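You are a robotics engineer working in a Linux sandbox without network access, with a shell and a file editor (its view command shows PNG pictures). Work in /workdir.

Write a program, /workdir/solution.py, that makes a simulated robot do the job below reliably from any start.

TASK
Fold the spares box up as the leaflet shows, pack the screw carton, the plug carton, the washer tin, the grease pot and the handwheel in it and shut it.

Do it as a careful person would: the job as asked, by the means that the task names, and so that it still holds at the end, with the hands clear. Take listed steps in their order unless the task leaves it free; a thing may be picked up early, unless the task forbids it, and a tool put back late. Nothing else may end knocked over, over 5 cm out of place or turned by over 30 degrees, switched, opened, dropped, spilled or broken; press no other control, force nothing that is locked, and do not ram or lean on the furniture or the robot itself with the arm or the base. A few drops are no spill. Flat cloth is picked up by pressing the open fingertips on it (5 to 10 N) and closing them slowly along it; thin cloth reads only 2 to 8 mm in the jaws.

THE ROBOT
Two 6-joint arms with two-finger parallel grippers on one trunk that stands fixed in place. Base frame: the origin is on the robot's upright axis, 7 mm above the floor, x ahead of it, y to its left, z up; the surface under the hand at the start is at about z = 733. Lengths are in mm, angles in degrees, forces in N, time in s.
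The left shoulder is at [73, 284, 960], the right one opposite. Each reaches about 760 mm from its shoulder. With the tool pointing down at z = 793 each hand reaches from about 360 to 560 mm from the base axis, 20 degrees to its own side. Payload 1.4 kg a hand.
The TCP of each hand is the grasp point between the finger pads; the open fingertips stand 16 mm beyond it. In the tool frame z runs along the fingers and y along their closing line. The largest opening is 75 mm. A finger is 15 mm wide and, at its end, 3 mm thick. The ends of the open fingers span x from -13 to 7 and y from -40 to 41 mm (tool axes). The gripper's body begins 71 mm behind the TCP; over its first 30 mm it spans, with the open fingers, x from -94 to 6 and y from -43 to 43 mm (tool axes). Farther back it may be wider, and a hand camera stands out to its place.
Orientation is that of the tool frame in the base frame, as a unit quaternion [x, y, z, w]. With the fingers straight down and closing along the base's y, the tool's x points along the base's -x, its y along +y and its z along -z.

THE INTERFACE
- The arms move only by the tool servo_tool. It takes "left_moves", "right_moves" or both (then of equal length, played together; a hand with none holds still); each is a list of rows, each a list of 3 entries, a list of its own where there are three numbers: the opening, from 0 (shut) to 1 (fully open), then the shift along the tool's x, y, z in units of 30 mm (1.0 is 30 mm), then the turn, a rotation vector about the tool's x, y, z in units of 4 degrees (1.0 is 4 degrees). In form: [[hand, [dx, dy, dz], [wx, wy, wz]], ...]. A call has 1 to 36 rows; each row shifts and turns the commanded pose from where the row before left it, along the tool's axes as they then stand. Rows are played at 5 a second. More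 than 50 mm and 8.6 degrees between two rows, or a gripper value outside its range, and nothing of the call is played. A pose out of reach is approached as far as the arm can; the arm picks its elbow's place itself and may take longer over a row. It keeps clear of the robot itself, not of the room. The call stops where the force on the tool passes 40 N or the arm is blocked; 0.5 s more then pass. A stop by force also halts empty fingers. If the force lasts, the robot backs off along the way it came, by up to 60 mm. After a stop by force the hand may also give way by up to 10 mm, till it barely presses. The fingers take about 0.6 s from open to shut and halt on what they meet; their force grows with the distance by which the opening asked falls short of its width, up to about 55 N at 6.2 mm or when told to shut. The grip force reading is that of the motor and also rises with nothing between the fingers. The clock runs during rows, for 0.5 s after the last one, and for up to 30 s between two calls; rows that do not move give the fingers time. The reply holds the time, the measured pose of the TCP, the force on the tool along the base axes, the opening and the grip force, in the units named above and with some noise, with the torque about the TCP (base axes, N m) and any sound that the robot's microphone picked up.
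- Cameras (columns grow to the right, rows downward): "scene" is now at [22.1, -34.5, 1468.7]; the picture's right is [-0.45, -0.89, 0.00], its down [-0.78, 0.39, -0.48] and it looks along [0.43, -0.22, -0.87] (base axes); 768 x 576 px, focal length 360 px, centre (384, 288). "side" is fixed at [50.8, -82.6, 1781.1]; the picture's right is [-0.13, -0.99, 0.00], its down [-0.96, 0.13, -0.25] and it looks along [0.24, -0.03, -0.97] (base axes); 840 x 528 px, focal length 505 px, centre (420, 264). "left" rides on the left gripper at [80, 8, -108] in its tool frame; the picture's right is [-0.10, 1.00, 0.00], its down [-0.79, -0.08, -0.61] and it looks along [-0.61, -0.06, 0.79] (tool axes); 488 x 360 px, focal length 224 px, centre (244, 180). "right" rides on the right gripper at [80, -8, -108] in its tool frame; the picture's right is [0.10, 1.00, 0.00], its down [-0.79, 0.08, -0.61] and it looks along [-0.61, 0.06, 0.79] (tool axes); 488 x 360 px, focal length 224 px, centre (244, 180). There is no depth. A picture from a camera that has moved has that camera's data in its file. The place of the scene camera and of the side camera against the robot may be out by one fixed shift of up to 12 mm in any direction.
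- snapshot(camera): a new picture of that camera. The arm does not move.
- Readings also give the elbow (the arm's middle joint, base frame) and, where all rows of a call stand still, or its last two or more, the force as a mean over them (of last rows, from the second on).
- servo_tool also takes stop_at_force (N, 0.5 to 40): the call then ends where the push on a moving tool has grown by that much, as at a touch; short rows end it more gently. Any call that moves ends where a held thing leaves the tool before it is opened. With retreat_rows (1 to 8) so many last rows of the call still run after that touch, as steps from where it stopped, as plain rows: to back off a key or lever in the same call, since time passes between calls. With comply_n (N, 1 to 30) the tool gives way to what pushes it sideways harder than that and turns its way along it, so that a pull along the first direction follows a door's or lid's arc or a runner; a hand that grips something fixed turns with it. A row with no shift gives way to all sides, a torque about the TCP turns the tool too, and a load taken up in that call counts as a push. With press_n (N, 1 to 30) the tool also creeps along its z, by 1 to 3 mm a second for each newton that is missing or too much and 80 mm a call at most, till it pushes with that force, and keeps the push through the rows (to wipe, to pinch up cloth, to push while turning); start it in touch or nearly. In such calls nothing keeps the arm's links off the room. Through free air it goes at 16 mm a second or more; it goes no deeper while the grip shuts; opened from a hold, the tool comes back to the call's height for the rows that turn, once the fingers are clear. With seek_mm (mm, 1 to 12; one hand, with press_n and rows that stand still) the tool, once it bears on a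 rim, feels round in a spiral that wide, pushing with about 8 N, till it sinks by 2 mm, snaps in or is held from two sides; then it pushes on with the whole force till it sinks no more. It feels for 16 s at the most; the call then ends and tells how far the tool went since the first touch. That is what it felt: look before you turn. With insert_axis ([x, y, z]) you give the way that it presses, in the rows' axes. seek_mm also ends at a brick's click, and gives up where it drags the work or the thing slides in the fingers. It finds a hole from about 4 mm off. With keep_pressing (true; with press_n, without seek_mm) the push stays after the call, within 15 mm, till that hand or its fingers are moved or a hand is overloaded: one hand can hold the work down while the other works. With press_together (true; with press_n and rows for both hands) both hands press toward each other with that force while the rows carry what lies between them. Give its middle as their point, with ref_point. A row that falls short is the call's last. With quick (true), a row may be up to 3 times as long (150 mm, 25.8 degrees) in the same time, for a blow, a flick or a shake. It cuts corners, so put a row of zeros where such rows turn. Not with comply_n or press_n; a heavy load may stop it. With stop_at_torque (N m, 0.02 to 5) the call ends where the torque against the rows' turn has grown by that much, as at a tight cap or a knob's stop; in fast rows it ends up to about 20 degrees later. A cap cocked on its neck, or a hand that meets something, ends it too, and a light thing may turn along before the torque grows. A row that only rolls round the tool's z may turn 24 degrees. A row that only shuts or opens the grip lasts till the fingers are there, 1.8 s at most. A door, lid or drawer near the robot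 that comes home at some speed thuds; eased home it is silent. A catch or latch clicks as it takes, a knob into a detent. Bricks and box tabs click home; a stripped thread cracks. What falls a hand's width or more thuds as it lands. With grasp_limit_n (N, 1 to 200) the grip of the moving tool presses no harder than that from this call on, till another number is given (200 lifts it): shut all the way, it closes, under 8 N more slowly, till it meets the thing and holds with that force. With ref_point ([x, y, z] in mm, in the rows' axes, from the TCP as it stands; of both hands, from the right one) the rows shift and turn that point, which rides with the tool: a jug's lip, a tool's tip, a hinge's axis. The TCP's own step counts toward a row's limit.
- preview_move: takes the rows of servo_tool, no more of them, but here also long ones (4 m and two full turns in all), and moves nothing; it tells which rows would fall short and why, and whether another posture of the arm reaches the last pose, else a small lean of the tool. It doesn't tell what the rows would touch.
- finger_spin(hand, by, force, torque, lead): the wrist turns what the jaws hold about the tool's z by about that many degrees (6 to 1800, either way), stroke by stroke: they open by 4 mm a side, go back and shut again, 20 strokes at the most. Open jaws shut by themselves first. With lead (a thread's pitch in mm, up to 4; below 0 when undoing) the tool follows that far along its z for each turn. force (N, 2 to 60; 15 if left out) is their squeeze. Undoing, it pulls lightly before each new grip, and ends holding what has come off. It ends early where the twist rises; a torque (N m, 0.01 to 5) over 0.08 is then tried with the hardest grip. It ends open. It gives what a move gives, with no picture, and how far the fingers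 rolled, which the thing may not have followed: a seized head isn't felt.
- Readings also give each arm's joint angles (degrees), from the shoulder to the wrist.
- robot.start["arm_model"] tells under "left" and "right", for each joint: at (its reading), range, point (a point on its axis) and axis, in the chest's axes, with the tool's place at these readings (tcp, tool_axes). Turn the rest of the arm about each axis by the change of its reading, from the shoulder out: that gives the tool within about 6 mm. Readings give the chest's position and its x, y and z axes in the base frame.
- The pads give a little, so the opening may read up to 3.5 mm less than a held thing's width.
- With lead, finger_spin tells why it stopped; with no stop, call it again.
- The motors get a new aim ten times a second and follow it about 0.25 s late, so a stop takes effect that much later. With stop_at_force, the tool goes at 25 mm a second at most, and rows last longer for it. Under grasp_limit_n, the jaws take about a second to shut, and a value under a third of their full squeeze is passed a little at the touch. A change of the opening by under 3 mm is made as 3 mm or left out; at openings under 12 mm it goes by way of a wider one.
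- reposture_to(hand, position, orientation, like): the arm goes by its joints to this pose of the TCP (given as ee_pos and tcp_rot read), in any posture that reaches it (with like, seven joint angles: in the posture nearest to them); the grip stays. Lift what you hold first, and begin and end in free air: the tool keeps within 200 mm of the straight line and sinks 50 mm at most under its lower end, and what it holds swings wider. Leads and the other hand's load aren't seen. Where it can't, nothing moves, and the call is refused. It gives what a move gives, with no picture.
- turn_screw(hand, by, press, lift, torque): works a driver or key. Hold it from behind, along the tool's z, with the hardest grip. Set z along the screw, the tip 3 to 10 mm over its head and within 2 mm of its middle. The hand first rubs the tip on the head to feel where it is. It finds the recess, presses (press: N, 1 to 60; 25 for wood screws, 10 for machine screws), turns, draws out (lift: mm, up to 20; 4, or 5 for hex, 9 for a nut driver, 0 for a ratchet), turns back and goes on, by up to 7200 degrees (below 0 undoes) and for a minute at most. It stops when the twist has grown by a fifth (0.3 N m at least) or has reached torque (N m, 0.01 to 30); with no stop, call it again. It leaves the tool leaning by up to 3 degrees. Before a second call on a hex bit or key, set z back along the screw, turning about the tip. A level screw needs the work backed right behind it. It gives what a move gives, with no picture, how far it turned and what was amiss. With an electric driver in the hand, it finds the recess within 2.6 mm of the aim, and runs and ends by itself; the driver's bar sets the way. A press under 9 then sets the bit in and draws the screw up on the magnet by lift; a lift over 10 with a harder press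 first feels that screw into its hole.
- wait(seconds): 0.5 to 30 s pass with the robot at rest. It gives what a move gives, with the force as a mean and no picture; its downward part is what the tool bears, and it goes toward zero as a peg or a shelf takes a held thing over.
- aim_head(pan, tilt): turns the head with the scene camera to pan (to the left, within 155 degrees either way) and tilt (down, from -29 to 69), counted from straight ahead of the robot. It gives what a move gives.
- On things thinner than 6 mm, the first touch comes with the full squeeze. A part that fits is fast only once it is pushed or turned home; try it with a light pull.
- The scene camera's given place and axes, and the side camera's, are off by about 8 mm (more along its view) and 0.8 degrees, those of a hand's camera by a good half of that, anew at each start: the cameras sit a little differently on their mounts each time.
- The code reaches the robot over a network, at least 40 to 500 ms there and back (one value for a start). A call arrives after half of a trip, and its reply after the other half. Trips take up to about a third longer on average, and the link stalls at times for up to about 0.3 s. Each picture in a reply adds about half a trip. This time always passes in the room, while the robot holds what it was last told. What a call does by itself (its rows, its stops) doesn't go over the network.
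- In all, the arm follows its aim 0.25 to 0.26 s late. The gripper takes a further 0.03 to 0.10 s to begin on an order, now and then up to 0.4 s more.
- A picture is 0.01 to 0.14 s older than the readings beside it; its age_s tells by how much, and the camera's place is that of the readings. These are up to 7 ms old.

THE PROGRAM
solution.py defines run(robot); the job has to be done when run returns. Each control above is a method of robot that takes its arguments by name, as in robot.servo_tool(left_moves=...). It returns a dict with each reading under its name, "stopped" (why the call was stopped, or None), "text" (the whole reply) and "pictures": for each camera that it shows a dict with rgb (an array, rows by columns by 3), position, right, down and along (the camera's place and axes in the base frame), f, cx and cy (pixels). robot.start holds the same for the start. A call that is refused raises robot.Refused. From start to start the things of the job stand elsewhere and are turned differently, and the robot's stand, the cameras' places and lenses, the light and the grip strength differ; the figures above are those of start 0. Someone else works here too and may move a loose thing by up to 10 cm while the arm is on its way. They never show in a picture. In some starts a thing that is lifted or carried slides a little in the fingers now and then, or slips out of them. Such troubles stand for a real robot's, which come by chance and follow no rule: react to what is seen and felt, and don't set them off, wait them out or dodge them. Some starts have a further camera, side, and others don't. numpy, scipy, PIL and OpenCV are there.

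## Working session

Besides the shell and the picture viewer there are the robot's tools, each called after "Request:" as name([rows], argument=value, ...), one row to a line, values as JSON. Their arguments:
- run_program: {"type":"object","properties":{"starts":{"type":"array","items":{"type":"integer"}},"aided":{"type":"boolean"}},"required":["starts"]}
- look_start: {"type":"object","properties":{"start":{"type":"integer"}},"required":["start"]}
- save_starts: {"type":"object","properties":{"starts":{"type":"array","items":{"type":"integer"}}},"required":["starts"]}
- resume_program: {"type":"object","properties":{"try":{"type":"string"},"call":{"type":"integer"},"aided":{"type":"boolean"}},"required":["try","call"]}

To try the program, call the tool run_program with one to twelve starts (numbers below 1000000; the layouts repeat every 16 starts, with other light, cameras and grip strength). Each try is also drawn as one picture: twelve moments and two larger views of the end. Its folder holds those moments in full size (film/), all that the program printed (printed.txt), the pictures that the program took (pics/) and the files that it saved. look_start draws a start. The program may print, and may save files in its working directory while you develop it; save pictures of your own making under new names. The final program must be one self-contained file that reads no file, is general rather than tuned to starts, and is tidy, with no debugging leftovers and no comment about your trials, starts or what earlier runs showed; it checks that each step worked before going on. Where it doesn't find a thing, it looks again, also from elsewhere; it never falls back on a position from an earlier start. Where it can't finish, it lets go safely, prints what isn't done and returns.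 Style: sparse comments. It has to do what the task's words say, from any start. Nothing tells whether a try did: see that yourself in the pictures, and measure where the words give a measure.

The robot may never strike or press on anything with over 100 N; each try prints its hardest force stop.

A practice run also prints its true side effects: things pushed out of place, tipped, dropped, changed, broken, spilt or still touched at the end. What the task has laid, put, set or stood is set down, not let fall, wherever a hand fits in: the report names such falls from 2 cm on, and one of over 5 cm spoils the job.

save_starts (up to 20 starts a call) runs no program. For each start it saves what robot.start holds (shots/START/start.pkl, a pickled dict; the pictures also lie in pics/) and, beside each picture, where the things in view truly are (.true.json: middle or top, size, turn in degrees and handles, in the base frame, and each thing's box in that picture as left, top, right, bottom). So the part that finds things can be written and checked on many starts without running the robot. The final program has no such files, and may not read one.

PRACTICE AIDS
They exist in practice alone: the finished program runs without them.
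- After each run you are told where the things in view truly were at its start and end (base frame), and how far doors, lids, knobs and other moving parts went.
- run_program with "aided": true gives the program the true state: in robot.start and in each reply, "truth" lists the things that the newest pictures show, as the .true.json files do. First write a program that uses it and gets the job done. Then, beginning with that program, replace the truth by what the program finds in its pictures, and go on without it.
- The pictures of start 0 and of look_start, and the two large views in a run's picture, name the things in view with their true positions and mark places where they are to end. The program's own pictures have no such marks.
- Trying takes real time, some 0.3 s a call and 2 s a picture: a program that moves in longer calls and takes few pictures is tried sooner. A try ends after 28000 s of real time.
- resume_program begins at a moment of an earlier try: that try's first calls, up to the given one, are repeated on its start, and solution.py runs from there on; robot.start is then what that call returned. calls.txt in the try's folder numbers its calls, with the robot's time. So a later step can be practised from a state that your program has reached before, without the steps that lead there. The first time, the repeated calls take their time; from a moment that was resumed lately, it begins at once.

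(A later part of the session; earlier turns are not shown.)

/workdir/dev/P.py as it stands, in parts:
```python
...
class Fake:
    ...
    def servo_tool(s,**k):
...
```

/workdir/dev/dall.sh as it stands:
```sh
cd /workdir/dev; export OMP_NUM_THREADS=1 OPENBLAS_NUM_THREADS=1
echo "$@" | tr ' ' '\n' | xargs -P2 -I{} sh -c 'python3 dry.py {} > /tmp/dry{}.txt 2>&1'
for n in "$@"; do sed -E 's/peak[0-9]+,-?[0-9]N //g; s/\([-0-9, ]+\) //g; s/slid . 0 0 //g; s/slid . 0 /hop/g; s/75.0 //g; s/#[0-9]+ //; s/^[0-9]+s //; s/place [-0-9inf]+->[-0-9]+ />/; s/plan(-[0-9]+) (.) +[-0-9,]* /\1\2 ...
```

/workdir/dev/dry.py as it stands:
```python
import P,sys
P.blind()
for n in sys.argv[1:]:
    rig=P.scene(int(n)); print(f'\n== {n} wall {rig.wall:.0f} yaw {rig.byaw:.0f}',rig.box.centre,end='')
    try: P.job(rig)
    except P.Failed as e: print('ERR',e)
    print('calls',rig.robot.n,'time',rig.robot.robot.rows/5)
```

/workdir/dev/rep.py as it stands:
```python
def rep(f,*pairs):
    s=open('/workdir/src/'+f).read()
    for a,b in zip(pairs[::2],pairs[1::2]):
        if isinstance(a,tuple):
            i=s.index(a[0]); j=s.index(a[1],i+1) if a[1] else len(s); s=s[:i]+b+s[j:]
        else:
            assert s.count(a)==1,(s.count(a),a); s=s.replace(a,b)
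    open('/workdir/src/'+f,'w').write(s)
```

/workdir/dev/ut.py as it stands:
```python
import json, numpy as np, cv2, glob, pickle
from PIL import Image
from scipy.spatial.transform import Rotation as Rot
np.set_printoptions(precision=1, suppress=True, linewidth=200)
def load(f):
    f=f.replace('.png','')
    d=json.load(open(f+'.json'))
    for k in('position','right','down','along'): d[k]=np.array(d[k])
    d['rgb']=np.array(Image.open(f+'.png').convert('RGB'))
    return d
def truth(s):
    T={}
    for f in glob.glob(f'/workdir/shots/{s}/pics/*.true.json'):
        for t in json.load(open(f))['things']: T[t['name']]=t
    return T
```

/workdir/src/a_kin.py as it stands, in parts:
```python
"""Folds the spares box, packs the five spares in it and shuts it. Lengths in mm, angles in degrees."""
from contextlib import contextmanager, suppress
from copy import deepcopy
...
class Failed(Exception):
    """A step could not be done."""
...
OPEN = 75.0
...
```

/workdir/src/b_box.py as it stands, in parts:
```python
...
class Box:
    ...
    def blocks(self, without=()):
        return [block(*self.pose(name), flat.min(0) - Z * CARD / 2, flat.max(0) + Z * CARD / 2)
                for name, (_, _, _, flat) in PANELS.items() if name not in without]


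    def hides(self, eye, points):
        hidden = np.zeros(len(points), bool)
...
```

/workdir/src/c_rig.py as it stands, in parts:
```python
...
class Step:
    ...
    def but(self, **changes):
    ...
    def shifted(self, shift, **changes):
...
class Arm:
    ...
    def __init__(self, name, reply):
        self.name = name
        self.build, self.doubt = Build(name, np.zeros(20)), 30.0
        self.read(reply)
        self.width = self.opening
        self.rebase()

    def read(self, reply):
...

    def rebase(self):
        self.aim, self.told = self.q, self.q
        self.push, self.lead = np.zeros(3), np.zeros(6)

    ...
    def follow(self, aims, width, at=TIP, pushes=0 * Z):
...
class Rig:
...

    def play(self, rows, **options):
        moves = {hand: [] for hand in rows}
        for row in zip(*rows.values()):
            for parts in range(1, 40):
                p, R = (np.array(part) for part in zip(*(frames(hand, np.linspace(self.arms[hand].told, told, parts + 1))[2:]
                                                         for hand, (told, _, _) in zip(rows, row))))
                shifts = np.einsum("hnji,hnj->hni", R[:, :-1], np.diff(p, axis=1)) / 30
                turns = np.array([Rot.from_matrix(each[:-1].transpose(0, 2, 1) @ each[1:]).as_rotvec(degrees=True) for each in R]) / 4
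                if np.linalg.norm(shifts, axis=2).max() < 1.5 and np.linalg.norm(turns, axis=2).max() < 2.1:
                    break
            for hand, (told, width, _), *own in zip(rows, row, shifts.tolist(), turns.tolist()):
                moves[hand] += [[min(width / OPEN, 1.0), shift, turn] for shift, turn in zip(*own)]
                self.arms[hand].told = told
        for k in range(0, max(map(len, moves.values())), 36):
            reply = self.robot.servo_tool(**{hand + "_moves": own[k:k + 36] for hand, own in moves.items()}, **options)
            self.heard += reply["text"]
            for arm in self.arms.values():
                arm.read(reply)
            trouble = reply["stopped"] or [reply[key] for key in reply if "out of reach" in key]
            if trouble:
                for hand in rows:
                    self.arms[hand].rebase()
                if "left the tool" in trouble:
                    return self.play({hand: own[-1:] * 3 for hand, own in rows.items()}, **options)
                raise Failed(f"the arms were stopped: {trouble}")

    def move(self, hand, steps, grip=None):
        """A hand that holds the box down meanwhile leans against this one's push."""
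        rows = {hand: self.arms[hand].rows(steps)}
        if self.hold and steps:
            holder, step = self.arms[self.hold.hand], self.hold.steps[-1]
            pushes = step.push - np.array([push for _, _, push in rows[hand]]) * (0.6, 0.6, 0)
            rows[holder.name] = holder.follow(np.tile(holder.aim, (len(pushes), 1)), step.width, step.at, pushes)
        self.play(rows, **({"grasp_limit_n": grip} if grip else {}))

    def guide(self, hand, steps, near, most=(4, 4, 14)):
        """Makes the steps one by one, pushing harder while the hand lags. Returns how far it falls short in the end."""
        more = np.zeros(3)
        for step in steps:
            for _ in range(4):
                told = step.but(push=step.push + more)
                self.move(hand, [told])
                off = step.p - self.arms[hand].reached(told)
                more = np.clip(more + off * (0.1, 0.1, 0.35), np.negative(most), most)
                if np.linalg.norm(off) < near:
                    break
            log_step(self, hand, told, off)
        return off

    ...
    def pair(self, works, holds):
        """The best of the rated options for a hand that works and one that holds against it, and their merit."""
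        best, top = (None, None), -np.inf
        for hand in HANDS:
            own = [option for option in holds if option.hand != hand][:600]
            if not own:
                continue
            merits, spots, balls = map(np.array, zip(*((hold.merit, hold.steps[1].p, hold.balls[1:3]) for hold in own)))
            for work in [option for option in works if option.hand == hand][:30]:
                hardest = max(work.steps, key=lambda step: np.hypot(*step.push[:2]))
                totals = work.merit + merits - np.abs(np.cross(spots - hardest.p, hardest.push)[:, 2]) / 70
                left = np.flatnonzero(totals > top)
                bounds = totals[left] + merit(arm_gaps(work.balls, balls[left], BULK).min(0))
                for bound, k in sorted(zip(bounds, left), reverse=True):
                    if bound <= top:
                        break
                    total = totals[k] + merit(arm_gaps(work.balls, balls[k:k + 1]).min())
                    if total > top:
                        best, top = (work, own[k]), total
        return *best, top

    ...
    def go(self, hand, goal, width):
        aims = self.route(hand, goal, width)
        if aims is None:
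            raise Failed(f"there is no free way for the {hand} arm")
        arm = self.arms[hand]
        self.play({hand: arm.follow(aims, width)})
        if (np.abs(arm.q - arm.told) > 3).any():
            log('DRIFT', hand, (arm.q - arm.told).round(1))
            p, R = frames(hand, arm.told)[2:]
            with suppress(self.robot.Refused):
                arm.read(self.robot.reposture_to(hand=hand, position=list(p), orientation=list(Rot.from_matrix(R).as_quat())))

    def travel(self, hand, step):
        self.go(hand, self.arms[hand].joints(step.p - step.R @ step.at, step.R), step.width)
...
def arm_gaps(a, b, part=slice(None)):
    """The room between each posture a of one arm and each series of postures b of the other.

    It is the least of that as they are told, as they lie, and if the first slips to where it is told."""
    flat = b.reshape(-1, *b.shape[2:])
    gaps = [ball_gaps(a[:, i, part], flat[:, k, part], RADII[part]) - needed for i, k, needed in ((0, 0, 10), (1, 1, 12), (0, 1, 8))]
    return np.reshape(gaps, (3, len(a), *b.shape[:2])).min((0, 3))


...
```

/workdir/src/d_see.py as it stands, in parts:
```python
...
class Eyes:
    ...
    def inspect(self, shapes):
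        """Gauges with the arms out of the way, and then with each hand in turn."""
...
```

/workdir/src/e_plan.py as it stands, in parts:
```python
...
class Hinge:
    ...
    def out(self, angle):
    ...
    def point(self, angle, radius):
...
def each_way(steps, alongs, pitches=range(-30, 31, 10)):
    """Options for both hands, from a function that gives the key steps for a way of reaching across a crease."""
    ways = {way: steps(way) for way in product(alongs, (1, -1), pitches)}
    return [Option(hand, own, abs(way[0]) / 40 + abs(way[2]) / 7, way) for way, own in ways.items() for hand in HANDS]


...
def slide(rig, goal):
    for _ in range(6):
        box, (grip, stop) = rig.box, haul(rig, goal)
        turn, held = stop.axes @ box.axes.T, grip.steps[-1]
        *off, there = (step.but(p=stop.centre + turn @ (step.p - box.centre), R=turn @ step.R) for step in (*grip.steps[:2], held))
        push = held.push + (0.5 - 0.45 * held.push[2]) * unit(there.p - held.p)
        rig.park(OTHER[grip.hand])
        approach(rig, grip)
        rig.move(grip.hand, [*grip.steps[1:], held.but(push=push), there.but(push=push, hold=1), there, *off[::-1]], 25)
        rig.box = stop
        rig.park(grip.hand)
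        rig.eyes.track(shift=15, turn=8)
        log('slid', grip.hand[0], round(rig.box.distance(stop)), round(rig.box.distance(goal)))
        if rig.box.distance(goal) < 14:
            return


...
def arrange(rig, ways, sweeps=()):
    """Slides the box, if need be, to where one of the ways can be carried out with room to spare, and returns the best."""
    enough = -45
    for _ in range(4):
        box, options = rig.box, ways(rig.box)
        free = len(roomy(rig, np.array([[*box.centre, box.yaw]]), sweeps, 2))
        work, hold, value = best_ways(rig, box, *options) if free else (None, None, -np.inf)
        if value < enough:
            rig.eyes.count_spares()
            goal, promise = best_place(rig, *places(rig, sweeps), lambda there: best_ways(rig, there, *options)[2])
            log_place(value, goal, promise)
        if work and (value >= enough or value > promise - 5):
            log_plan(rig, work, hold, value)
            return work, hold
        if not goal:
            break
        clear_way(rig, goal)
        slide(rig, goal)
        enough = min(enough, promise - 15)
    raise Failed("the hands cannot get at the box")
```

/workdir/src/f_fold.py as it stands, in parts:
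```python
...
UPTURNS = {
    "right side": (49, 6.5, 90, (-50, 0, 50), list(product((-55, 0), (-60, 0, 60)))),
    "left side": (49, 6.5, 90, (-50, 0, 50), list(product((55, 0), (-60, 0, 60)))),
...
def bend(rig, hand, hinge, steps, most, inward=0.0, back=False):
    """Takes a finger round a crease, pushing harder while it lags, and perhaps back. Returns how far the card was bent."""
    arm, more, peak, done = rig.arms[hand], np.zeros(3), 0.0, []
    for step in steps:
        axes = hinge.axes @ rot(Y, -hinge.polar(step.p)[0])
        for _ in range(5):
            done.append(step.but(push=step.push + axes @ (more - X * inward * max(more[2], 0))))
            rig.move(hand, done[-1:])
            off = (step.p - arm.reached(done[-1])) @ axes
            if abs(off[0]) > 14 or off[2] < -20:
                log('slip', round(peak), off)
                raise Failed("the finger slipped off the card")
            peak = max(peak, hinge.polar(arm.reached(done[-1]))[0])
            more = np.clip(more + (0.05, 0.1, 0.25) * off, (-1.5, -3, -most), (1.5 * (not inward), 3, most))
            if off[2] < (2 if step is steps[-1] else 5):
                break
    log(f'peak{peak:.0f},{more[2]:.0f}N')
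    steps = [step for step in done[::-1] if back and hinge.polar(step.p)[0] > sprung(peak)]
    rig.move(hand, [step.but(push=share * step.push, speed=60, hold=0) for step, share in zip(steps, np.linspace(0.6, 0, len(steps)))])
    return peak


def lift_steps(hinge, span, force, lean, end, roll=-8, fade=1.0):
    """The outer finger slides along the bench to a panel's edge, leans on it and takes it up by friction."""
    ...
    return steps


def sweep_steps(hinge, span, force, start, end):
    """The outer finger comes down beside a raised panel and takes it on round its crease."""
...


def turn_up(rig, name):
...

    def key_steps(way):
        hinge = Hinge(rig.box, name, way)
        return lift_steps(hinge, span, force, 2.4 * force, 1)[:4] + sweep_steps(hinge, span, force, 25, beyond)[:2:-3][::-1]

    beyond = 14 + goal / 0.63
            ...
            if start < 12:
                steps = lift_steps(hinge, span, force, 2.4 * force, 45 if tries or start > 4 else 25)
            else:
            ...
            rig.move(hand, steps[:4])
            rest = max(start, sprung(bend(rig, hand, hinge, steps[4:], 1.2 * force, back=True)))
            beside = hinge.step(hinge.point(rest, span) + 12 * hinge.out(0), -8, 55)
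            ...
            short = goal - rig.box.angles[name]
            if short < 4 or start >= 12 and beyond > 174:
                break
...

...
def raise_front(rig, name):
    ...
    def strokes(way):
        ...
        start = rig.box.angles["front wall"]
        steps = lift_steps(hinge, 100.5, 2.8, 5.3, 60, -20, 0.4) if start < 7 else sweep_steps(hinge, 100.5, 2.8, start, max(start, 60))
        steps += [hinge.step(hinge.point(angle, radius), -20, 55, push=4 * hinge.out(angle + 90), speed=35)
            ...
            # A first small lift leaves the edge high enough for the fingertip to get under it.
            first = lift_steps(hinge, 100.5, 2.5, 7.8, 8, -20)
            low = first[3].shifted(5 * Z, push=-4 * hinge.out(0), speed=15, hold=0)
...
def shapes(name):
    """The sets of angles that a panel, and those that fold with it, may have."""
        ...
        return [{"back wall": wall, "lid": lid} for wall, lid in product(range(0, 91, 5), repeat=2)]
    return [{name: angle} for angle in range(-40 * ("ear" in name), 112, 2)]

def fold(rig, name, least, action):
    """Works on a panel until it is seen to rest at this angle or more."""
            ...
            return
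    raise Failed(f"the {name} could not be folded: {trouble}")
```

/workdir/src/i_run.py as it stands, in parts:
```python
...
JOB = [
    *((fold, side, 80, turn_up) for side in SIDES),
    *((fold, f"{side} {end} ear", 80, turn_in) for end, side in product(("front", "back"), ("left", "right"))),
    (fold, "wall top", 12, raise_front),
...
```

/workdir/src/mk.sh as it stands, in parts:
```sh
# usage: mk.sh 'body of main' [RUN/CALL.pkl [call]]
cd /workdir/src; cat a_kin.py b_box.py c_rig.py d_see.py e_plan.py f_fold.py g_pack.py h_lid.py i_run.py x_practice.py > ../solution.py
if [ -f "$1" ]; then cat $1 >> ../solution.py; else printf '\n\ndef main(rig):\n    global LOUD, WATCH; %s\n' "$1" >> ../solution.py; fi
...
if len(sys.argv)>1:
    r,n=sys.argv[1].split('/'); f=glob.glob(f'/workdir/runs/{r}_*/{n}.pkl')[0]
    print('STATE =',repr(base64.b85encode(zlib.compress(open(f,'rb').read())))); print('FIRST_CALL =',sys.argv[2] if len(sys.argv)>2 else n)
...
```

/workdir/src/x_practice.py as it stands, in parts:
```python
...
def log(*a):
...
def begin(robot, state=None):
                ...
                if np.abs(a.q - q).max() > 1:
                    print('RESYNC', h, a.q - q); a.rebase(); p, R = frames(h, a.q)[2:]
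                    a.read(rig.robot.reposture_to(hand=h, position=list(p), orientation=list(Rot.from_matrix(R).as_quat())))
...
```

```bash
cd /workdir; for d in runs/091*; do echo $d; cat $d/log.txt | cut -c1-700; echo; done; ls runs/092*; cat runs/092*/printed.txt | cut -c1-600 | head -40; cat dev/P.py
```

```text
runs/091_start0
#0 
73s <rs@50> plan-43 r (0, 1, 30) 0,60 slip 0 [68.5  3.5 -7.7] FAILED the finger slipped off the card g 0/-0/-0 => [-1.  2.] 0 rs0/-0 
134s <rs@80> plan-36 r (0, 1, 30) 0,60 slip 14 [110.9   2.9 -37.9] FAILED the finger slipped off the card g 0/-1/-0 => [-1.  1.] 0 rs0/-0 
189s <rs@110> plan-33 r (0, 1, 30) -55,60 slip 5 [117.4   6.5 -27.2] FAILED the finger slipped off the card g 0/-0/-0 => [-1.  1.] 0 rs0/-0 
241s <rs@139> plan-33 r (0, 1, 30) -55,60 slip 7 [ 62.8   2.7 -13.1] FAILED the finger slipped off the card g 0/0/-0 => [-1.  2.] 0 rs0/-0 <err@168> ERR Failed('the right side could not be folded: the finger slipped off the card') ['job:1981', 'fold:1635'] 

runs/091_start12
#0 
75s <rs@49> plan-29 l (0, -1, -20) -55,0 peak27,2N g 7/5/5 slip 39 [ 32.6  -1.6 -22. ] FAILED the finger slipped off the card g 54/54/54 => [14. -5.] 0 rs54/54 
176s <rs@98> plan-34 l (0, -1, -20) -55,0 peak146,8N g 84/84/84 peak148,8N g 86/86/87 g 86/84/86 => [14. -5.] 0 rs86/86 rfe-12/0 rbe-12/0 #1 
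288s <ls@162> plan-22 r (50, 1, -20) 55,-60 peak24,2N g 5/-2/-2 slip 31 [ 19.6  -2.1 -26.1] FAILED the finger slipped off the card g 60/60/61 => [14. -5.] 0 ls60/61 rbe-12/-0 
372s <ls@209> plan-27 r (50, 1, 0) 55,-60 peak146,8N g 86/87/87 g 86/85/87 => [14. -5.] 0 ls86/87 lfe-14/-0 lbe-14/1 rbe-12/-0 #2 
451s <lfe@256> plan-17 r (-5, 1, 0) 55,116 peak159,1N g 82/78/78 => [14. -5.] 0 lfe82/78 lbe-14/-0 rbe-12/-0 
519s <lfe@296> plan-12 r (-15, 1, 0) 55,116 peak158,1N g 88/82/82 => [14. -5.] 0 lfe88/82 lbe-14/0 rbe-12/-8 #3 
584s <rfe@336> plan-34 l (-5, -1, -30) -55,-165 slip 47 [16.8 -1.2  6.6] FAILED the finger slipped off the card g 11/9/10 => [13. -5.] 0 lfe88/82 rfe11/10 rbe-12/-8 
646s <rfe@377> plan-32 l (-15, -1, -30) -55,-165 slip 149 [14.2 -4.7 -1.1] FAILED the finger slipped off the card g 86/87/87 => [14. -5.] 0 lfe88/82 rfe86/87 rbe-12/-8 #4 
724s <lbe@421> place -150->-43 420,20,58 <err@423> ERR TypeError("can't multiply sequence by non-int of type 'numpy.bool'") ['job:1981', 'fold:1626', 'turn_in:1517', '__enter__:141', 'working:1263', 'arrange:1381', 'slide:1290', 'haul:1278'] 

runs/091_start5
#0 
68s <rs@50> plan-18 l (0, -1, -20) -55,-0 peak24,1N g 6/2/3 peak59,-3N g 38/35/36 peak147,8N g 84/84/84 peak154,8N g 90/89/90 g 90/89/90 => [-5.  8.] 0 rs90/90 rfe-31/-0 rbe-31/0 #1 
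229s <ls@144> plan-25 r (50, -1, 20) 55,-60 FAILED the arms were stopped: ['row 1 (row 1: the arm would meet the other arm; short by 5.0 mm and 1.0 degrees)'] DRIFT right [  3.1  21.1  10.1 -36.2 -27.2  -6.5] DRIFT left [ -5.2   4.1  15.  -17.9 -13.2  -5.7] g 6/5/5 => [-5.  7.] 1 ls6/5 rfe-31/-0 rbe-31/0 
303s <ls@178> plan-23 r (50, -1, 20) 55,-60 slip 31 [ 10.3  -1.7 -27.3] FAILED the finger slipped off the card g 46/46/46 => [-5.  7.] 0 ls46/46 rfe-31/-0 rbe-31/-0 
362s <ls@213> plan-30 r (50, -1, 20) 55,-60 peak147,8N g 82/81/81 peak153,8N g 86/92/93 g 86/88/88 => [-3.  6.] 1 ls86/88 lfe-12/-0 lbe-12/0 rfe-31/1 rbe-31/-0 #2 
468s <lfe@281> plan-29 r (-15, 1, 10) 55,116 peak161,0N g -1/0/-0 => [-4.  6.] 1 lfe-1/-0 lbe-12/-0 rfe-31/1 rbe-31/-0 
534s <lfe@321> plan-30 r (-15, 1, 10) 55,116 peak158,1N g 78/79/79 => [-5.  6.] 1 lfe78/79 lbe-12/-1 rfe-31/1 rbe-31/-0 
599s <lfe@361> plan-25 r (-15, 1, 10) 55,116 peak157,1N g 82/83/83 => [-4.  6.] 1 lfe82/83 lbe-12/-1 rfe-31/1 rbe-31/0 #3 
666s <rfe@401> plan-35 l (-5, -1, -20) -55,-165 peak160,-0N g -23/-24/-24 => [-4.  6.] 1 lbe-12/-1 rfe-23/-24 rbe-31/0 
739s <rfe@442> plan-33 l (-5, -1, -20) -55,-165 peak161,0N g 80/82/82 => [-6.  6.] 1 lbe-12/-1 rfe80/82 rbe-31/0 #4 
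808s <lbe@482> place -150->-57 400,120,86 <err@484> ERR TypeError("can't multiply sequence by non-int of type 'numpy.bool'") ['job:1981', 'fold:1626', 'turn_in:1517', '__enter__:141', 'working:1263', 'arrange:1381', 'slide:1290', 'haul:1278'] 

calls.txt
film
film.png
printed.txt
solution.py
9 [0, -1, 0] [271.2, -94.0, 947.9] None [('left hand out of reach, approached as far as the arm can', 'row 3 (row 3: joint 4 at its end (1 is at the shoulder); short by 12.0 mm and 0.0 degrees)')]
2 [0, -1, 0] [271.2, -97.6, 946.5] None [('left hand out of reach, approached as far as the arm can', 'row 1 (row 1: joint 4 at its end (1 is at the shoulder); short by 28.0 mm and 0.0 degrees)')]
11 [0, 1, 0] [273.3, 233.8, 939.1] None []
[271.2, -99.9, 947.1]
import sys,pickle,time,os
sys.dont_write_bytecode=True
for _f in ('a_kin','b_box','c_rig','d_see','e_plan','f_fold','g_pack','h_lid','i_run','x_practice'): exec(compile(open(f'/workdir/src/{_f}.py').read(),f'/workdir/src/{_f}.py','exec'))
from ut import truth
class Fake:
    class Refused(Exception): pass
    def __init__(s,n):
        s.start=pickle.load(open(f'/workdir/shots/{n}/start.pkl','rb')); s.r={k:v for k,v in s.start.items() if k!='arm_model'}; s.r['text']=''; s.rows=0
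    def put(s,h,q): p,R=frames(h,q)[2:]; s.r[h+'_ee_pos']=p;s.r[h+'_tcp_rot']=Rot.from_matrix(R).as_quat()
    def servo_tool(s,**k):
        s.rows+=len(k.get('left_moves') or k['right_moves'])+3
        for h in HANDS: s.put(h,s.rig.arms[h].aim)
        return s.r
    def __getattr__(s,n): return lambda **k:s.r
def scene(n):
    """rig for a layout, in the true frame"""
    R=Fake(n); R.rig=rig=Rig(Spy(R)); T=truth(n); b=T['spares box']; z=b['foot_top_z'][0]; rig.box=Box([*b['centre'][:2],z],b['yaw'])
    v=View('scene',R.start['pictures']['scene']); rig.bench,rig.walls=find_room(v,v.lens(np.zeros(7)),z)
    m,A,h=rig.walls[2]; B=rig.bench[0][1]
    u=(np.array(T['leaflet']['centre'])@B)[1] if 'leaflet' in T else (rig.bench[0][0]@B)[1]-rig.bench[0][2][1]+570
    rig.walls[2]=(m+B[:,1]*(u-m@B[:,1]),A,h)
    for a in rig.arms.values(): a.doubt=0
    for k,s in spares().items():
        if k in T: s.foot,s.yaw=np.r_[T[k]['centre'][:2],z],T[k]['yaw']; rig.spares[k]=s
    rig.B=B; rig.byaw=bearing(B[:,0]); rig.wall=(rig.bench[0][0]@B)[0]+rig.bench[0][2][0]
    return rig
def blind():
    global FLEX,LOUD,save,deliver,log_end
    FLEX=FLEX*0; LOUD=True; save=lambda rig,tag:log(tag); log_end=lambda *a:0
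    Eyes.track=Eyes.gauge=Eyes.count_spares=lambda *a,**k:0
    Eyes.inspect=lambda e,s:e.rig.park(*HANDS)
    def deliver(rig,name,goals):
        sp=rig.spares[name]
        for i in range(5):
            t=transfers(rig,name,goals)
            if t: sp.foot=sp.foot+t[0].steps[2].p-t[0].way.p; sp.yaw=rig.box.yaw+90; log(round(float(t[0].merit))); return
            d=draws(rig,name); log('draw')
            if not d: break
            sp.foot=sp.foot+d[0].steps[2].p-d[0].way.p
        log('CANNOT PACK'); sp.foot=goals[0]
```

```bash
cd /workdir/dev; cat > /tmp/e1.py <<'EOF'
from rep import rep
rep('a_kin.py','from contextlib import','import re\nfrom contextlib import')
rep('b_box.py','''if name not in without]


    def hides''','''if name not in without]

    def hides''')
rep('c_rig.py',
'''        self.width = self.opening
        self.rebase()
''','''        self.width, self.astray = self.opening, False
        self.rebase(self.q)
''',
'''    def rebase(self):
        self.aim, self.told = self.q, self.q
''','''    def rebase(self, told):
        self.aim, self.told = self.q, told
''',
('    def play(self','    def guide'),'''    def play(self, rows, **options):
        moves, tolds = {hand: [] for hand in rows}, []
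        for row in zip(*rows.values()):
            for parts in range(1, 40):
                line = np.linspace([self.arms[hand].told for hand in rows], [told for told, _, _ in row], parts + 1)
                p, R = map(np.array, zip(*map(frames, rows, line.swapaxes(0, 1))))
                shifts = np.einsum("hnji,hnj->hni", R[:, :-1], np.diff(p, axis=1)) / 30
                turns = np.array([Rot.from_matrix(each[:-1].transpose(0, 2, 1) @ each[1:]).as_rotvec(degrees=True) for each in R]) / 4
                if np.linalg.norm(shifts, axis=2).max() < 1.5 and np.linalg.norm(turns, axis=2).max() < 2.1:
                    break
            tolds += list(line[1:])
            for hand, (told, width, _), *own in zip(rows, row, shifts.tolist(), turns.tolist()):
                moves[hand] += [[min(width / OPEN, 1.0), shift, turn] for shift, turn in zip(*own)]
                self.arms[hand].told = told
        for k in range(0, len(tolds), 36):
            reply = self.robot.servo_tool(**{hand + "_moves": own[k:k + 36] for hand, own in moves.items()}, **options)
            self.heard += reply["text"]
            for arm in self.arms.values():
                arm.read(reply)
            stopped, short = reply["stopped"], re.findall(r"out of reach.*?row (\\d+)", reply["text"])
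            if stopped or short:
                # The next rows count from where a stop has left the hand, or from the row that fell short.
                for arm, told in zip(map(self.arms.get, rows), tolds[k + min(map(int, short), default=0) - 1]):
                    arm.rebase(arm.q if stopped else told)
                    arm.astray = True
                if stopped and "left the tool" in stopped:
                    return self.play({hand: own[-1:] * 3 for hand, own in rows.items()}, **options)
                log([reply[key] for key in reply if "out of reach" in key])
                raise Failed(f"the arms were stopped: {stopped or 'out of reach'}")

    def move(self, hand, steps, grip=None):
        """A hand that holds the box down meanwhile leans against this one's push."""
        rows = {hand: self.arms[hand].rows(steps)}
        if self.hold and steps:
            holder, step, pushes = self.arms[self.hold.hand], self.hold.steps[-1], np.array([push for _, _, push in rows[hand]])
            pushes = step.push - pushes * (1, 1, 0) * np.interp(pushes[:, 2:], (-14, -5), (0, 0.6))
            rows[holder.name] = holder.follow(np.tile(holder.aim, (len(pushes), 1)), step.width, step.at, pushes)
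        self.play(rows, **({"grasp_limit_n": grip} if grip else {}))

''',
'np.abs(np.cross(spots - hardest.p, hardest.push)[:, 2]) / 70','(np.cross(spots - hardest.p, hardest.push)[:, 2] / 150) ** 2',
'''        if (np.abs(arm.q - arm.told) > 3).any():
''','''        if arm.astray or (np.abs(arm.q - arm.told) > 3).any():
''',
'''orientation=list(Rot.from_matrix(R).as_quat())))
''','''orientation=list(Rot.from_matrix(R).as_quat())))
                arm.astray = False
''','((0, 0, 10), (1, 1, 12)','((0, 0, 14), (1, 1, 12)')
rep('f_fold.py',
('    "right side": (49','}\n'),'''    "right side": (49, 6.5, 90, (-50, 0, 50), list(product((-60, 0), (-50, 0, 50)))),
    "left side": (49, 6.5, 90, (-50, 0, 50), list(product((60, 0), (-50, 0, 50)))),
    "right lid wing": (41.5, 7.1, 94, (47, 15, -20), list(product((-50, 0), (208, 243, 275)))),
    "left lid wing": (41.5, 7.1, 94, (-47, -15, 20), list(product((50, 0), (208, 243, 275)))),
    "lid flap": (42, 7.9, 68, (-55, -25, 0, 25, 55), list(product((-55, -25, 0, 25, 55), (245, 280)))),
''',
('def lift_steps','def sweep_steps'),'''def lift_steps(hinge, span, force, end, roll=-8):
    """The outer finger slides along the bench to a panel's edge, leans on it and takes it up by friction."""
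    edge = hinge.step(hinge.point(0, span), roll, 55, speed=30)
    beside = edge.shifted(9 * hinge.out(0))
    steps = [beside.shifted(60 * Z), beside, beside.but(push=-5 * Z, hold=1), edge.but(push=-2.4 * force * hinge.out(0) - 3 * Z, hold=2)]
    for angle in np.linspace(0, end, 2 + int(end / 6))[1:]:
        lean = 1 / np.tan(np.radians(max(angle - roll - 10, 22.5)))
        push = force * (min(angle / 14, 1) * hinge.out(angle + 90) - lean * hinge.out(angle))
        steps.append(hinge.step(hinge.point(angle, span), roll, 55, push=push, speed=5 + span / 5))
    return steps


''',
'''        return lift_steps(hinge, span, force, 2.4 * force, 1)[:4] + sweep_steps(hinge, span, force, 25, beyond)[:2:-3][::-1]
''','''        *sweep, last = sweep_steps(hinge, span, force, 25, beyond)[:2:-3][::-1]
        lift = lift_steps(hinge, span, force, 25)
        return [*lift[:4], lift[-1], *sweep, last.but(push=2 * last.push)]
''',
'lift_steps(hinge, span, force, 2.4 * force, 45 if','lift_steps(hinge, span, force, 45 if',
'steps[4:], 1.2 * force, back=True','steps[4:], force * (1.2 + (start >= 12)), back=True',
'if short < 4 or start','if short < 2.5 or start',
'lift_steps(hinge, 100.5, 2.8, 5.3, 60, -20, 0.4)','lift_steps(hinge, 100.5, 2.6, 60, -20)',
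'lift_steps(hinge, 100.5, 2.5, 7.8, 8, -20)','lift_steps(hinge, 100.5, 3.2, 8, -20)',
'if abs(off[0]) > 14 or off[2] < -20:','if abs(off[0]) > 19 or off[2] < -20:',
'''    for _ in range(4):
        log_start''','''    for _ in range(6):
        log_start''',
'range(-40 * ("ear" in name), 112, 2)','range(-56 * ("ear" in name), 112, 2)',
'''could not be folded: {trouble}")
''','''could not be folded: {trouble}")


def fold_ear(rig, name):
    """Bending the side over has left the ear at an angle that has to be seen first."""
    rig.eyes.inspect(shapes(name))
    fold(rig, name, 72, turn_in)
''')
rep('e_plan.py','abs(way[0]) / 40 + abs(way[2]) / 7','abs(way[0]) / 40 + (way[2] / 11) ** 2')
rep('i_run.py','(fold, f"{side} {end} ear", 80, turn_in)','(fold_ear, f"{side} {end} ear")','side, 80, turn_up','side, 84, turn_up')
rep('x_practice.py','a.rebase()','a.rebase(a.q)')
s=open('/workdir/src/mk.sh').read().replace("{r}_*/{n}.pkl","{r}*/{n}.pkl")
open('/workdir/src/mk.sh','w').write(s)
EOF
python3 /tmp/e1.py; grep -m3 -o "out of reach.\{0,80\}" ../runs/092*/calls.txt; time sh dall.sh 12 0 5 2
```

```text
 == 12 wall 600 yaw 40  rs -27l  ls >380,80,44 -20r  lfe -18r  rfe >340,60,34 -27l  lbe >400,40,54 -42l  rbe -26l  wt -29r  iw -22r -11l -5l -22r  p -3r | carton -25 | tin -34 | pot -18 | handwheel draw -13 | carton draw -39  lf >540,-180,44 -31l  rlw -25l  llw -22r  bw >500,-120,34 -10l  l >460,-120,14 -58l  l -7r near  END end calls 390 time 811.0 

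 == 0 wall 686 yaw -2  rs >340,-40,36 -20l  ls -29r  lfe -18r  rfe >300,40,16 -22r  lbe >380,80,-4 -18l  rbe -18l  wt -16r  iw -18r -5l -5r -18r 74.9 74.9 74.9 74.9  p >380,-20,-4 -0r | carton -40 | pot -26 | carton -25 | tin -33 | handwheel -14  lf -37l  rlw -42l  llw -36l  bw -5l  l >400,60,26 -46l  l -8l near  END end calls 392 time 828.4 

 == 5 wall 722 yaw 44  rs -11l  ls -27r  lfe >360,180,60 -18r  rfe -23l  lbe >380,100,80 -40r  rbe -40l  wt >320,200,50 -28r  iw -33r -5l -5l -33r  p >420,20,60 aside handwheel -9 -2r | handwheel -15 | pot -19 | carton -44 | tin -53 | carton draw draw draw -38  lf >480,-20,30 -40l  rlw -26l  llw >520,-60,30 -33r  bw -9l  l >500,-40,20 -53l  l -14r near  END end calls 394 time 839.6 

 == 2 wall 709 yaw 6  rs -22l  ls -24r  lfe -18r  rfe >360,160,-1 -23r  lbe -22l  rbe -30l  wt -19r  iw -24r -5l -5l -24r  p >320,60,-11 -1r | pot -17 | carton -24 | carton -25 | tin -33 | handwheel -13  lf >320,-80,-21 -38l  rlw >320,-180,-21 -34r  llw -32l  bw -8l  l >380,-160,-1 -50l  l -9r near  END end calls 390 time 835.8 
Traceback (most recent call last):
  File "/tmp/e1.py", line 1, in <module>
    from rep import rep
ModuleNotFoundError: No module named 'rep'

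real	2m5.764s
user	3m32.065s
sys	0m3.494s
```

```bash
cd /workdir/dev; cp rep.py /tmp/rep.py; python3 /tmp/e1.py && time sh dall.sh 12 0 5 2
```

```text
 == 12 wall 600 yaw 40  rs -29l Traceback (most recent call last):   File "/workdir/dev/dry.py", line 5, in <module>     try: P.job(rig)          ~~~~~^^^^^   File "/workdir/src/x_practice.py", line 104, in job     log(f'#{k}'); f(rig, *args)                   ~^^^^^^^^^^^^   File "/workdir/src/f_fold.py", line 246, in fold     action(rig, name)     ~~~~~~^^^^^^^^^^^   File "/workdir/src/f_fold.py", line 88, in turn_up     with working(rig, lambda box: (, presses(box, spots, 19, 1.4 * force * Hinge(box, name).out(0

 == 0 wall 686 yaw -2  rs >340,-60,36 Traceback (most recent call last):   File "/workdir/dev/dry.py", line 5, in <module>     try: P.job(rig)          ~~~~~^^^^^   File "/workdir/src/x_practice.py", line 104, in job     log(f'#{k}'); f(rig, *args)                   ~^^^^^^^^^^^^   File "/workdir/src/f_fold.py", line 246, in fold     action(rig, name)     ~~~~~~^^^^^^^^^^^   File "/workdir/src/f_fold.py", line 88, in turn_up     with working(rig, lambda box: (, presses(box, spots, 19, 1.4 * force * Hinge(box, name)

 == 5 wall 722 yaw 44  rs -13l Traceback (most recent call last):   File "/workdir/dev/dry.py", line 5, in <module>     try: P.job(rig)          ~~~~~^^^^^   File "/workdir/src/x_practice.py", line 104, in job     log(f'#{k}'); f(rig, *args)                   ~^^^^^^^^^^^^   File "/workdir/src/f_fold.py", line 246, in fold     action(rig, name)     ~~~~~~^^^^^^^^^^^   File "/workdir/src/f_fold.py", line 88, in turn_up     with working(rig, lambda box: (, presses(box, spots, 19, 1.4 * force * Hinge(box, name).out(0)

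 == 2 wall 709 yaw 6  rs -32l Traceback (most recent call last):   File "/workdir/dev/dry.py", line 5, in <module>     try: P.job(rig)          ~~~~~^^^^^   File "/workdir/src/x_practice.py", line 104, in job     log(f'#{k}'); f(rig, *args)                   ~^^^^^^^^^^^^   File "/workdir/src/f_fold.py", line 246, in fold     action(rig, name)     ~~~~~~^^^^^^^^^^^   File "/workdir/src/f_fold.py", line 88, in turn_up     with working(rig, lambda box: (, presses(box, spots, 19, 1.4 * force * Hinge(box, name).out(0))

real	0m7.511s
user	0m10.653s
sys	0m0.756s
```

```bash
tail -12 /tmp/dry12.txt
```

```text
    rig.park(work.hand)
    ~~~~~~~~^^^^^^^^^^^
  File "/workdir/src/c_rig.py", line 329, in park
    self.go(hand, aim, self.arms[hand].width)
    ~~~~~~~^^^^^^^^^^^^^^^^^^^^^^^^^^^^^^^^^^
  File "/workdir/src/c_rig.py", line 313, in go
    self.play({hand: arm.follow(aims, width)})
    ~~~~~~~~~^^^^^^^^^^^^^^^^^^^^^^^^^^^^^^^^^
  File "/workdir/src/c_rig.py", line 140, in play
    p, R = map(np.array, zip(*map(frames, rows, line.swapaxes(0, 1))))
    ^^^^
ValueError: too many values to unpack (expected 2)
```

```bash
cd /workdir/dev; python3 -c "
from rep import rep
rep('c_rig.py','p, R = map(np.array, zip(*map(frames','_, _, p, R = map(np.array, zip(*map(frames')"; time sh dall.sh 12 0 5 2
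```

```text
 == 12 wall 600 yaw 40  rs -29l  ls >360,40,54 -32r  lfe -19r  rfe -45l  lbe >500,-60,74 aside carton draw -22 aside tin -18 -36r  rbe -26l  wt >380,60,44 -28r  iw -22r -11l -4l -22r  p >420,-20,64 -0r | carton -29 | tin -25 | carton -29 | pot -18 | handwheel draw -15  lf >580,-160,44 -45l  rlw >580,-160,84 -18l  llw >580,-220,44 -23r  bw >560,-140,74 -21l  l >460,-60,24 -46l  l -17r near  END end calls 406 time 908.0 

 == 0 wall 686 yaw -2  rs >340,-60,36 -23l  ls -32r  lfe -18r  rfe >360,-40,-14 -27r  lbe -31l  rbe >360,60,-4 -25l  wt -16r  iw -18r -4l -4r -18r 74.9 74.9 74.9 74.9  p -26r | carton -40 | pot -26 | carton -25 | tin -33 | handwheel -14  lf >420,-120,26 -45l  rlw >420,-200,16 -50l  llw >340,-80,-14 -46l  bw -6l  l >420,-140,6 -49l  l -16r near  END end calls 396 time 855.2 

 == 5 wall 722 yaw 44  rs -13l  ls -34r  lfe >340,160,70 -21r  rfe -19l  lbe >400,120,80 -56r  rbe >380,200,60 -35l  wt >320,160,20 -16r  iw -20r -4l -15l -20r  p >380,60,50 -29r | handwheel -14 | pot -18 | carton -51 | tin -56 | carton draw draw -25  lf >560,20,50 -41l  rlw -25l  llw >560,-40,30 -39r  bw -11l  l >560,0,30 -52l  l >480,20,-10 -9l near  END end calls 402 time 888.2 

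 == 2 wall 709 yaw 6  rs -32l  ls -32r  lfe -19r  rfe >320,180,-1 -27r  lbe >400,160,-1 -29l  rbe >320,200,19 -29l  wt -20r  iw -26r -4l -16l -26r  p >320,60,-21 -1r | pot -19 | carton -24 | carton -25 | tin -33 | handwheel -13  lf >380,-140,9 -58l  rlw >500,-140,39 -27l  llw >580,-180,49 -25r  bw >520,-160,29 -11l  l >460,-140,9 -52l  l -17r near  END end calls 406 time 912.4 

real	4m27.658s
user	7m47.549s
sys	0m4.394s
```

```bash
cd /workdir/src; sh mk.sh "job(rig, 0, 14); WATCH=('back wall','lid','lid flap'); job(rig, 14)"
```

```text
(no output)
```

Request:
run_program(starts=[12,5,0], aided=true)

```text
start 12: the program ran to its end; ended at 1775 s after 908 calls; force stops 0; side effects: none; picture: runs/093_start12/film.png
truly, at the start (base frame, mm): spares box middle [340.0, 34.0, 742.0], turned 44.0 degrees; screw carton middle [490.0, -228.0, 752.0], turned -105.0 degrees; spares box inside top [339.0, 35.0, 744.0], turned 44.0 degrees; plug carton middle [673.0, -34.0, 752.0], turned -43.0 degrees; washer tin middle [559.0, -162.0, 751.0], turned 178.0 degrees; grease pot middle [594.0, -225.0, 753.0], turned -139.0 degrees; handwheel middle [603.0, 69.0, 753.0], turned 52.0 degrees; spares box back wall middle [259.0, 117.0, 742.0], turned to -0.0 degrees (shut 90.0, open 0.0); spares box left front ear middle [332.0, -138.0, 742.0], turned to -0.0 degrees (shut 90.0, open 0.0); spares box right side middle [430.0, 122.0, 742.0], turned to 0.0 degrees (shut 90.0, open 0.0); spares box right back ear middle [349.0, 205.0, 742.0], turned to 0.0 degrees (shut 90.0, open 0.0); leaflet middle [459.0, 287.0, 888.0], turned -51.0 degrees; spares box left side middle [250.0, -54.0, 742.0], turned to 0.0 degrees (shut 90.0, open 0.0);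 spares box left back ear middle [169.0, 29.0, 742.0], turned to 0.0 degrees (shut 90.0, open 0.0); spares box front wall middle [421.0, -49.0, 742.0], turned to -0.0 degrees (shut 90.0, open 0.0); spares box lid middle [181.0, 196.0, 742.0], turned to 0.0 degrees (shut 90.0, open 0.0)
truly, at the end (base frame, mm): spares box middle [319.0, -6.0, 742.0], turned 27.0 degrees; screw carton middle [490.0, -228.0, 752.0], turned -105.0 degrees; spares box inside top [318.0, -4.0, 744.0], turned 27.0 degrees; plug carton middle [673.0, -34.0, 752.0], turned -43.0 degrees; washer tin middle [559.0, -162.0, 751.0], turned 178.0 degrees; grease pot middle [594.0, -225.0, 753.0], turned -139.0 degrees; handwheel middle [603.0, 69.0, 753.0], turned 52.0 degrees; spares box lid flap middle [169.0, 292.0, 742.0], turned to 0.0 degrees (shut 90.0, open 0.0); leaflet middle [459.0, 287.0, 888.0], turned -51.0 degrees; spares box right lid wing middle [319.0, 252.0, 742.0], turned to 0.0 degrees (shut 90.0, open 0.0); spares box lid middle [217.0, 197.0, 742.0], turned to 0.0 degrees (shut 90.0, open 0.0); spares box left front ear middle [294.0, -117.0, 767.0], turned to 89.6 degrees (shut 90.0, open 0.0); spares box right back ear middle [344.0, 110.0, 767.0], turned to 82.2 degrees (shut 90.0, open 0.0); spares box wall top middle [359.0, -85.0, 792.0], turned to 82.6 degrees (shut 90.0, open 0.0); spares box left lid wing middle [111.0, 148.0, 742.0], turned to 0.1 degrees (shut 90.0, open 0.0); spares box back wall middle [267.0, 98.0, 742.0], turned to -0.0 degrees (shut 90.0, open 0.0)
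truly, parts that move: spares box back wall turns from 90 (shut) to 0 (open) degrees: -0 at the start, -0.2 to 2.1 on the way, -0 at the end; spares box left front ear turns from 90 (shut) to 0 (open) degrees: -0 at the start, -34.7 to 153.6 on the way, 89.6 at the end; spares box right side turns from 90 (shut) to 0 (open) degrees: 0 at the start, 0 to 152.2 on the way, 90.2 at the end; spares box right back ear turns from 90 (shut) to 0 (open) degrees: 0 at the start, -47.5 to 157.8 on the way, 82.2 at the end; spares box left side turns from 90 (shut) to 0 (open) degrees: 0 at the start, 0 to 148.3 on the way, 90.1 at the end; spares box left back ear turns from 90 (shut) to 0 (open) degrees: 0 at the start, -34.7 to 160.1 on the way, 85.5 at the end; spares box front wall turns from 90 (shut) to 0 (open) degrees: -0 at the start, -1.8 to 92.5 on the way, 89.5 at the end; spares box lid turns from 90 (shut) to 0 (open) degrees: 0 at the start, 0 to 0.1 on the way, 0 at the end
ERR Failed('the inner wall could not be folded: it springs back') ['job:1995', 'fold:1643']

start 5: the program ran to its end; ended at 1566 s after 816 calls; force stops 0; side effects: none; picture: runs/093_start5/film.png
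truly, at the start (base frame, mm): spares box middle [350.0, 201.0, 748.0], turned 80.0 degrees; screw carton middle [690.0, -38.0, 758.0], turned 133.0 degrees; spares box inside top [348.0, 201.0, 750.0], turned 80.0 degrees; plug carton middle [627.0, -152.0, 758.0], turned -113.0 degrees; washer tin middle [636.0, 151.0, 757.0], turned 66.0 degrees; grease pot middle [564.0, -89.0, 759.0], turned 107.0 degrees; handwheel middle [475.0, -53.0, 759.0], turned 88.0 degrees; spares box back wall middle [236.0, 221.0, 748.0], turned to -0.0 degrees (shut 90.0, open 0.0); spares box right side middle [372.0, 325.0, 748.0], turned to 0.0 degrees (shut 90.0, open 0.0); leaflet middle [520.0, 396.0, 894.0], turned -45.0 degrees; spares box right back ear middle [258.0, 345.0, 748.0], turned to 0.0 degrees (shut 90.0, open 0.0); spares box front wall middle [465.0, 180.0, 748.0], turned to -0.0 degrees (shut 90.0, open 0.0); spares box left side middle [328.0, 77.0, 748.0], turned to 0.0 degrees (shut 90.0, open 0.0); spares box wall top middle [492.0, 176.0, 748.0], turned to -0.0 degrees (shut 90.0, open 0.0); spares box left back ear middle [214.0, 97.0, 748.0], turned to 0.0 degrees (shut 90.0, open 0.0); spares box right front ear middle [488.0, 304.0, 748.0], turned to -0.0 degrees (shut 90.0, open 0.0)
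truly, at the end (base frame, mm): spares box middle [344.0, 188.0, 749.0], turned 48.0 degrees; screw carton middle [690.0, -38.0, 758.0], turned 133.0 degrees; spares box inside top [342.0, 189.0, 750.0], turned 48.0 degrees; plug carton middle [627.0, -152.0, 758.0], turned -113.0 degrees; washer tin middle [636.0, 151.0, 757.0], turned 66.0 degrees; grease pot middle [564.0, -89.0, 759.0], turned 107.0 degrees; handwheel middle [475.0, -53.0, 759.0], turned 88.0 degrees; spares box right back ear middle [325.0, 306.0, 773.0], turned to 79.1 degrees (shut 90.0, open 0.0); spares box back wall middle [258.0, 266.0, 749.0], turned to 0.0 degrees (shut 90.0, open 0.0); spares box left back ear middle [226.0, 195.0, 773.0], turned to 82.8 degrees (shut 90.0, open 0.0); spares box lid middle [176.0, 341.0, 748.0], turned to -0.0 degrees (shut 90.0, open 0.0); spares box right lid wing middle [252.0, 429.0, 749.0], turned to 0.1 degrees (shut 90.0, open 0.0); spares box right side middle [412.0, 262.0, 773.0], turned to 90.1 degrees (shut 90.0, open 0.0); spares box left lid wing middle [95.0, 258.0, 749.0], turned to 0.0 degrees (shut 90.0, open 0.0); spares box left side middle [275.0, 113.0, 773.0], turned to 90.1 degrees (shut 90.0, open 0.0); leaflet middle [520.0, 396.0, 894.0], turned -45.0 degrees
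truly, parts that move: spares box back wall turns from 90 (shut) to 0 (open) degrees: -0 at the start, -0.2 to 6.7 on the way, 0 at the end; spares box right side turns from 90 (shut) to 0 (open) degrees: 0 at the start, 0 to 152.1 on the way, 90.1 at the end; spares box right back ear turns from 90 (shut) to 0 (open) degrees: 0 at the start, -47 to 158.7 on the way, 79.1 at the end; spares box front wall turns from 90 (shut) to 0 (open) degrees: -0 at the start, -0.2 to 91.2 on the way, 89.5 at the end; spares box left side turns from 90 (shut) to 0 (open) degrees: 0 at the start, 0 to 149.5 on the way, 90.1 at the end; spares box wall top turns from 90 (shut) to 0 (open) degrees: -0 at the start, -0.2 to 98.4 on the way, 81.3 at the end; spares box left back ear turns from 90 (shut) to 0 (open) degrees: 0 at the start, -37.6 to 161.3 on the way, 82.8 at the end; spares box right front ear turns from 90 (shut) to 0 (open) degrees: -0 at the start, -47 to 170 on the way, 89.6 at the end
ERR Failed('the inner wall could not be folded: the arms were stopped: out of reach') ['job:1995', 'fold:1643']

start 0: the program ran to its end; ended at 1856 s after 882 calls; force stops 0; side effects: none; picture: runs/093_start0/film.png
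truly, at the start (base frame, mm): spares box middle [368.0, -37.0, 734.0], turned -4.0 degrees; screw carton middle [322.0, -375.0, 744.0], turned 122.0 degrees; spares box inside top [368.0, -36.0, 736.0], turned -4.0 degrees; plug carton middle [238.0, -275.0, 744.0], turned -54.0 degrees; washer tin middle [456.0, -385.0, 743.0], turned 40.0 degrees; grease pot middle [239.0, -363.0, 745.0], turned 86.0 degrees; handwheel middle [570.0, -415.0, 745.0], turned -75.0 degrees; spares box left side middle [242.0, -28.0, 734.0], turned to 0.0 degrees (shut 90.0, open 0.0); spares box left back ear middle [251.0, 88.0, 734.0], turned to 0.0 degrees (shut 90.0, open 0.0); spares box left front ear middle [233.0, -145.0, 734.0], turned to -0.0 degrees (shut 90.0, open 0.0); spares box back wall middle [377.0, 79.0, 734.0], turned to -0.0 degrees (shut 90.0, open 0.0); spares box front wall middle [359.0, -153.0, 734.0], turned to -0.0 degrees (shut 90.0, open 0.0); spares box inner wall middle [355.0, -208.0, 734.0], turned to 0.0 degrees (shut 90.0, open 0.0); spares box wall top middle [357.0, -181.0, 734.0], turned to -0.0 degrees (shut 90.0, open 0.0); spares box left lid wing middle [269.0, 201.0, 734.0], turned to 0.0 degrees (shut 90.0, open 0.0); spares box right side middle [494.0, -47.0, 734.0], turned to 0.0 degrees (shut 90.0, open 0.0)
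truly, at the end (base frame, mm): spares box middle [347.0, -36.0, 734.0], turned 31.0 degrees; screw carton middle [322.0, -375.0, 744.0], turned 122.0 degrees; spares box inside top [346.0, -35.0, 736.0], turned 31.0 degrees; plug carton middle [238.0, -275.0, 744.0], turned -54.0 degrees; washer tin middle [456.0, -385.0, 743.0], turned 40.0 degrees; grease pot middle [239.0, -363.0, 745.0], turned 86.0 degrees; handwheel middle [570.0, -415.0, 745.0], turned -75.0 degrees; spares box lid flap middle [176.0, 251.0, 734.0], turned to 0.0 degrees (shut 90.0, open 0.0); spares box left front ear middle [299.0, -202.0, 735.0], turned to 0.0 degrees (shut 90.0, open 0.0); spares box right lid wing middle [329.0, 221.0, 734.0], turned to 0.0 degrees (shut 90.0, open 0.0); spares box lid middle [231.0, 159.0, 734.0], turned to 0.0 degrees (shut 90.0, open 0.0); spares box left side middle [238.0, -101.0, 735.0], turned to 1.8 degrees (shut 90.0, open 0.0); spares box right back ear middle [381.0, 118.0, 758.0], turned to -10.7 degrees (shut 90.0, open 0.0); spares box inner wall middle [435.0, -184.0, 734.0], turned to -0.0 degrees (shut 90.0, open 0.0); spares box wall top middle [421.0, -160.0, 734.0], turned to -0.0 degrees (shut 90.0, open 0.0); spares box front wall middle [406.0, -136.0, 734.0], turned to 0.0 degrees (shut 90.0, open 0.0)
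truly, parts that move: spares box left side turns from 90 (shut) to 0 (open) degrees: 0 at the start, 0 to 17.4 on the way, 1.8 at the end; spares box left back ear turns from 90 (shut) to 0 (open) degrees: 0 at the start, 0 to 0.1 on the way, 0.1 at the end; spares box left front ear turns from 90 (shut) to 0 (open) degrees: -0 at the start, -0 to 0.1 on the way, 0 at the end; spares box back wall turns from 90 (shut) to 0 (open) degrees: -0 at the start, -0.2 to -0 on the way, -0 at the end; spares box front wall turns from 90 (shut) to 0 (open) degrees: -0 at the start, -0 to 0.1 on the way, 0 at the end; spares box inner wall turns from 90 (shut) to 0 (open) degrees: 0 at the start, 0 to 0 on the way, -0 at the end; spares box wall top turns from 90 (shut) to 0 (open) degrees: -0 at the start, -0 to -0 on the way, -0 at the end; spares box left lid wing turns from 90 (shut) to 0 (open) degrees: 0 at the start, 0 to 0 on the way, 0 at the end
ERR Failed('the left side could not be folded: the finger slipped off the card') ['job:1995', 'fold:1643']
```

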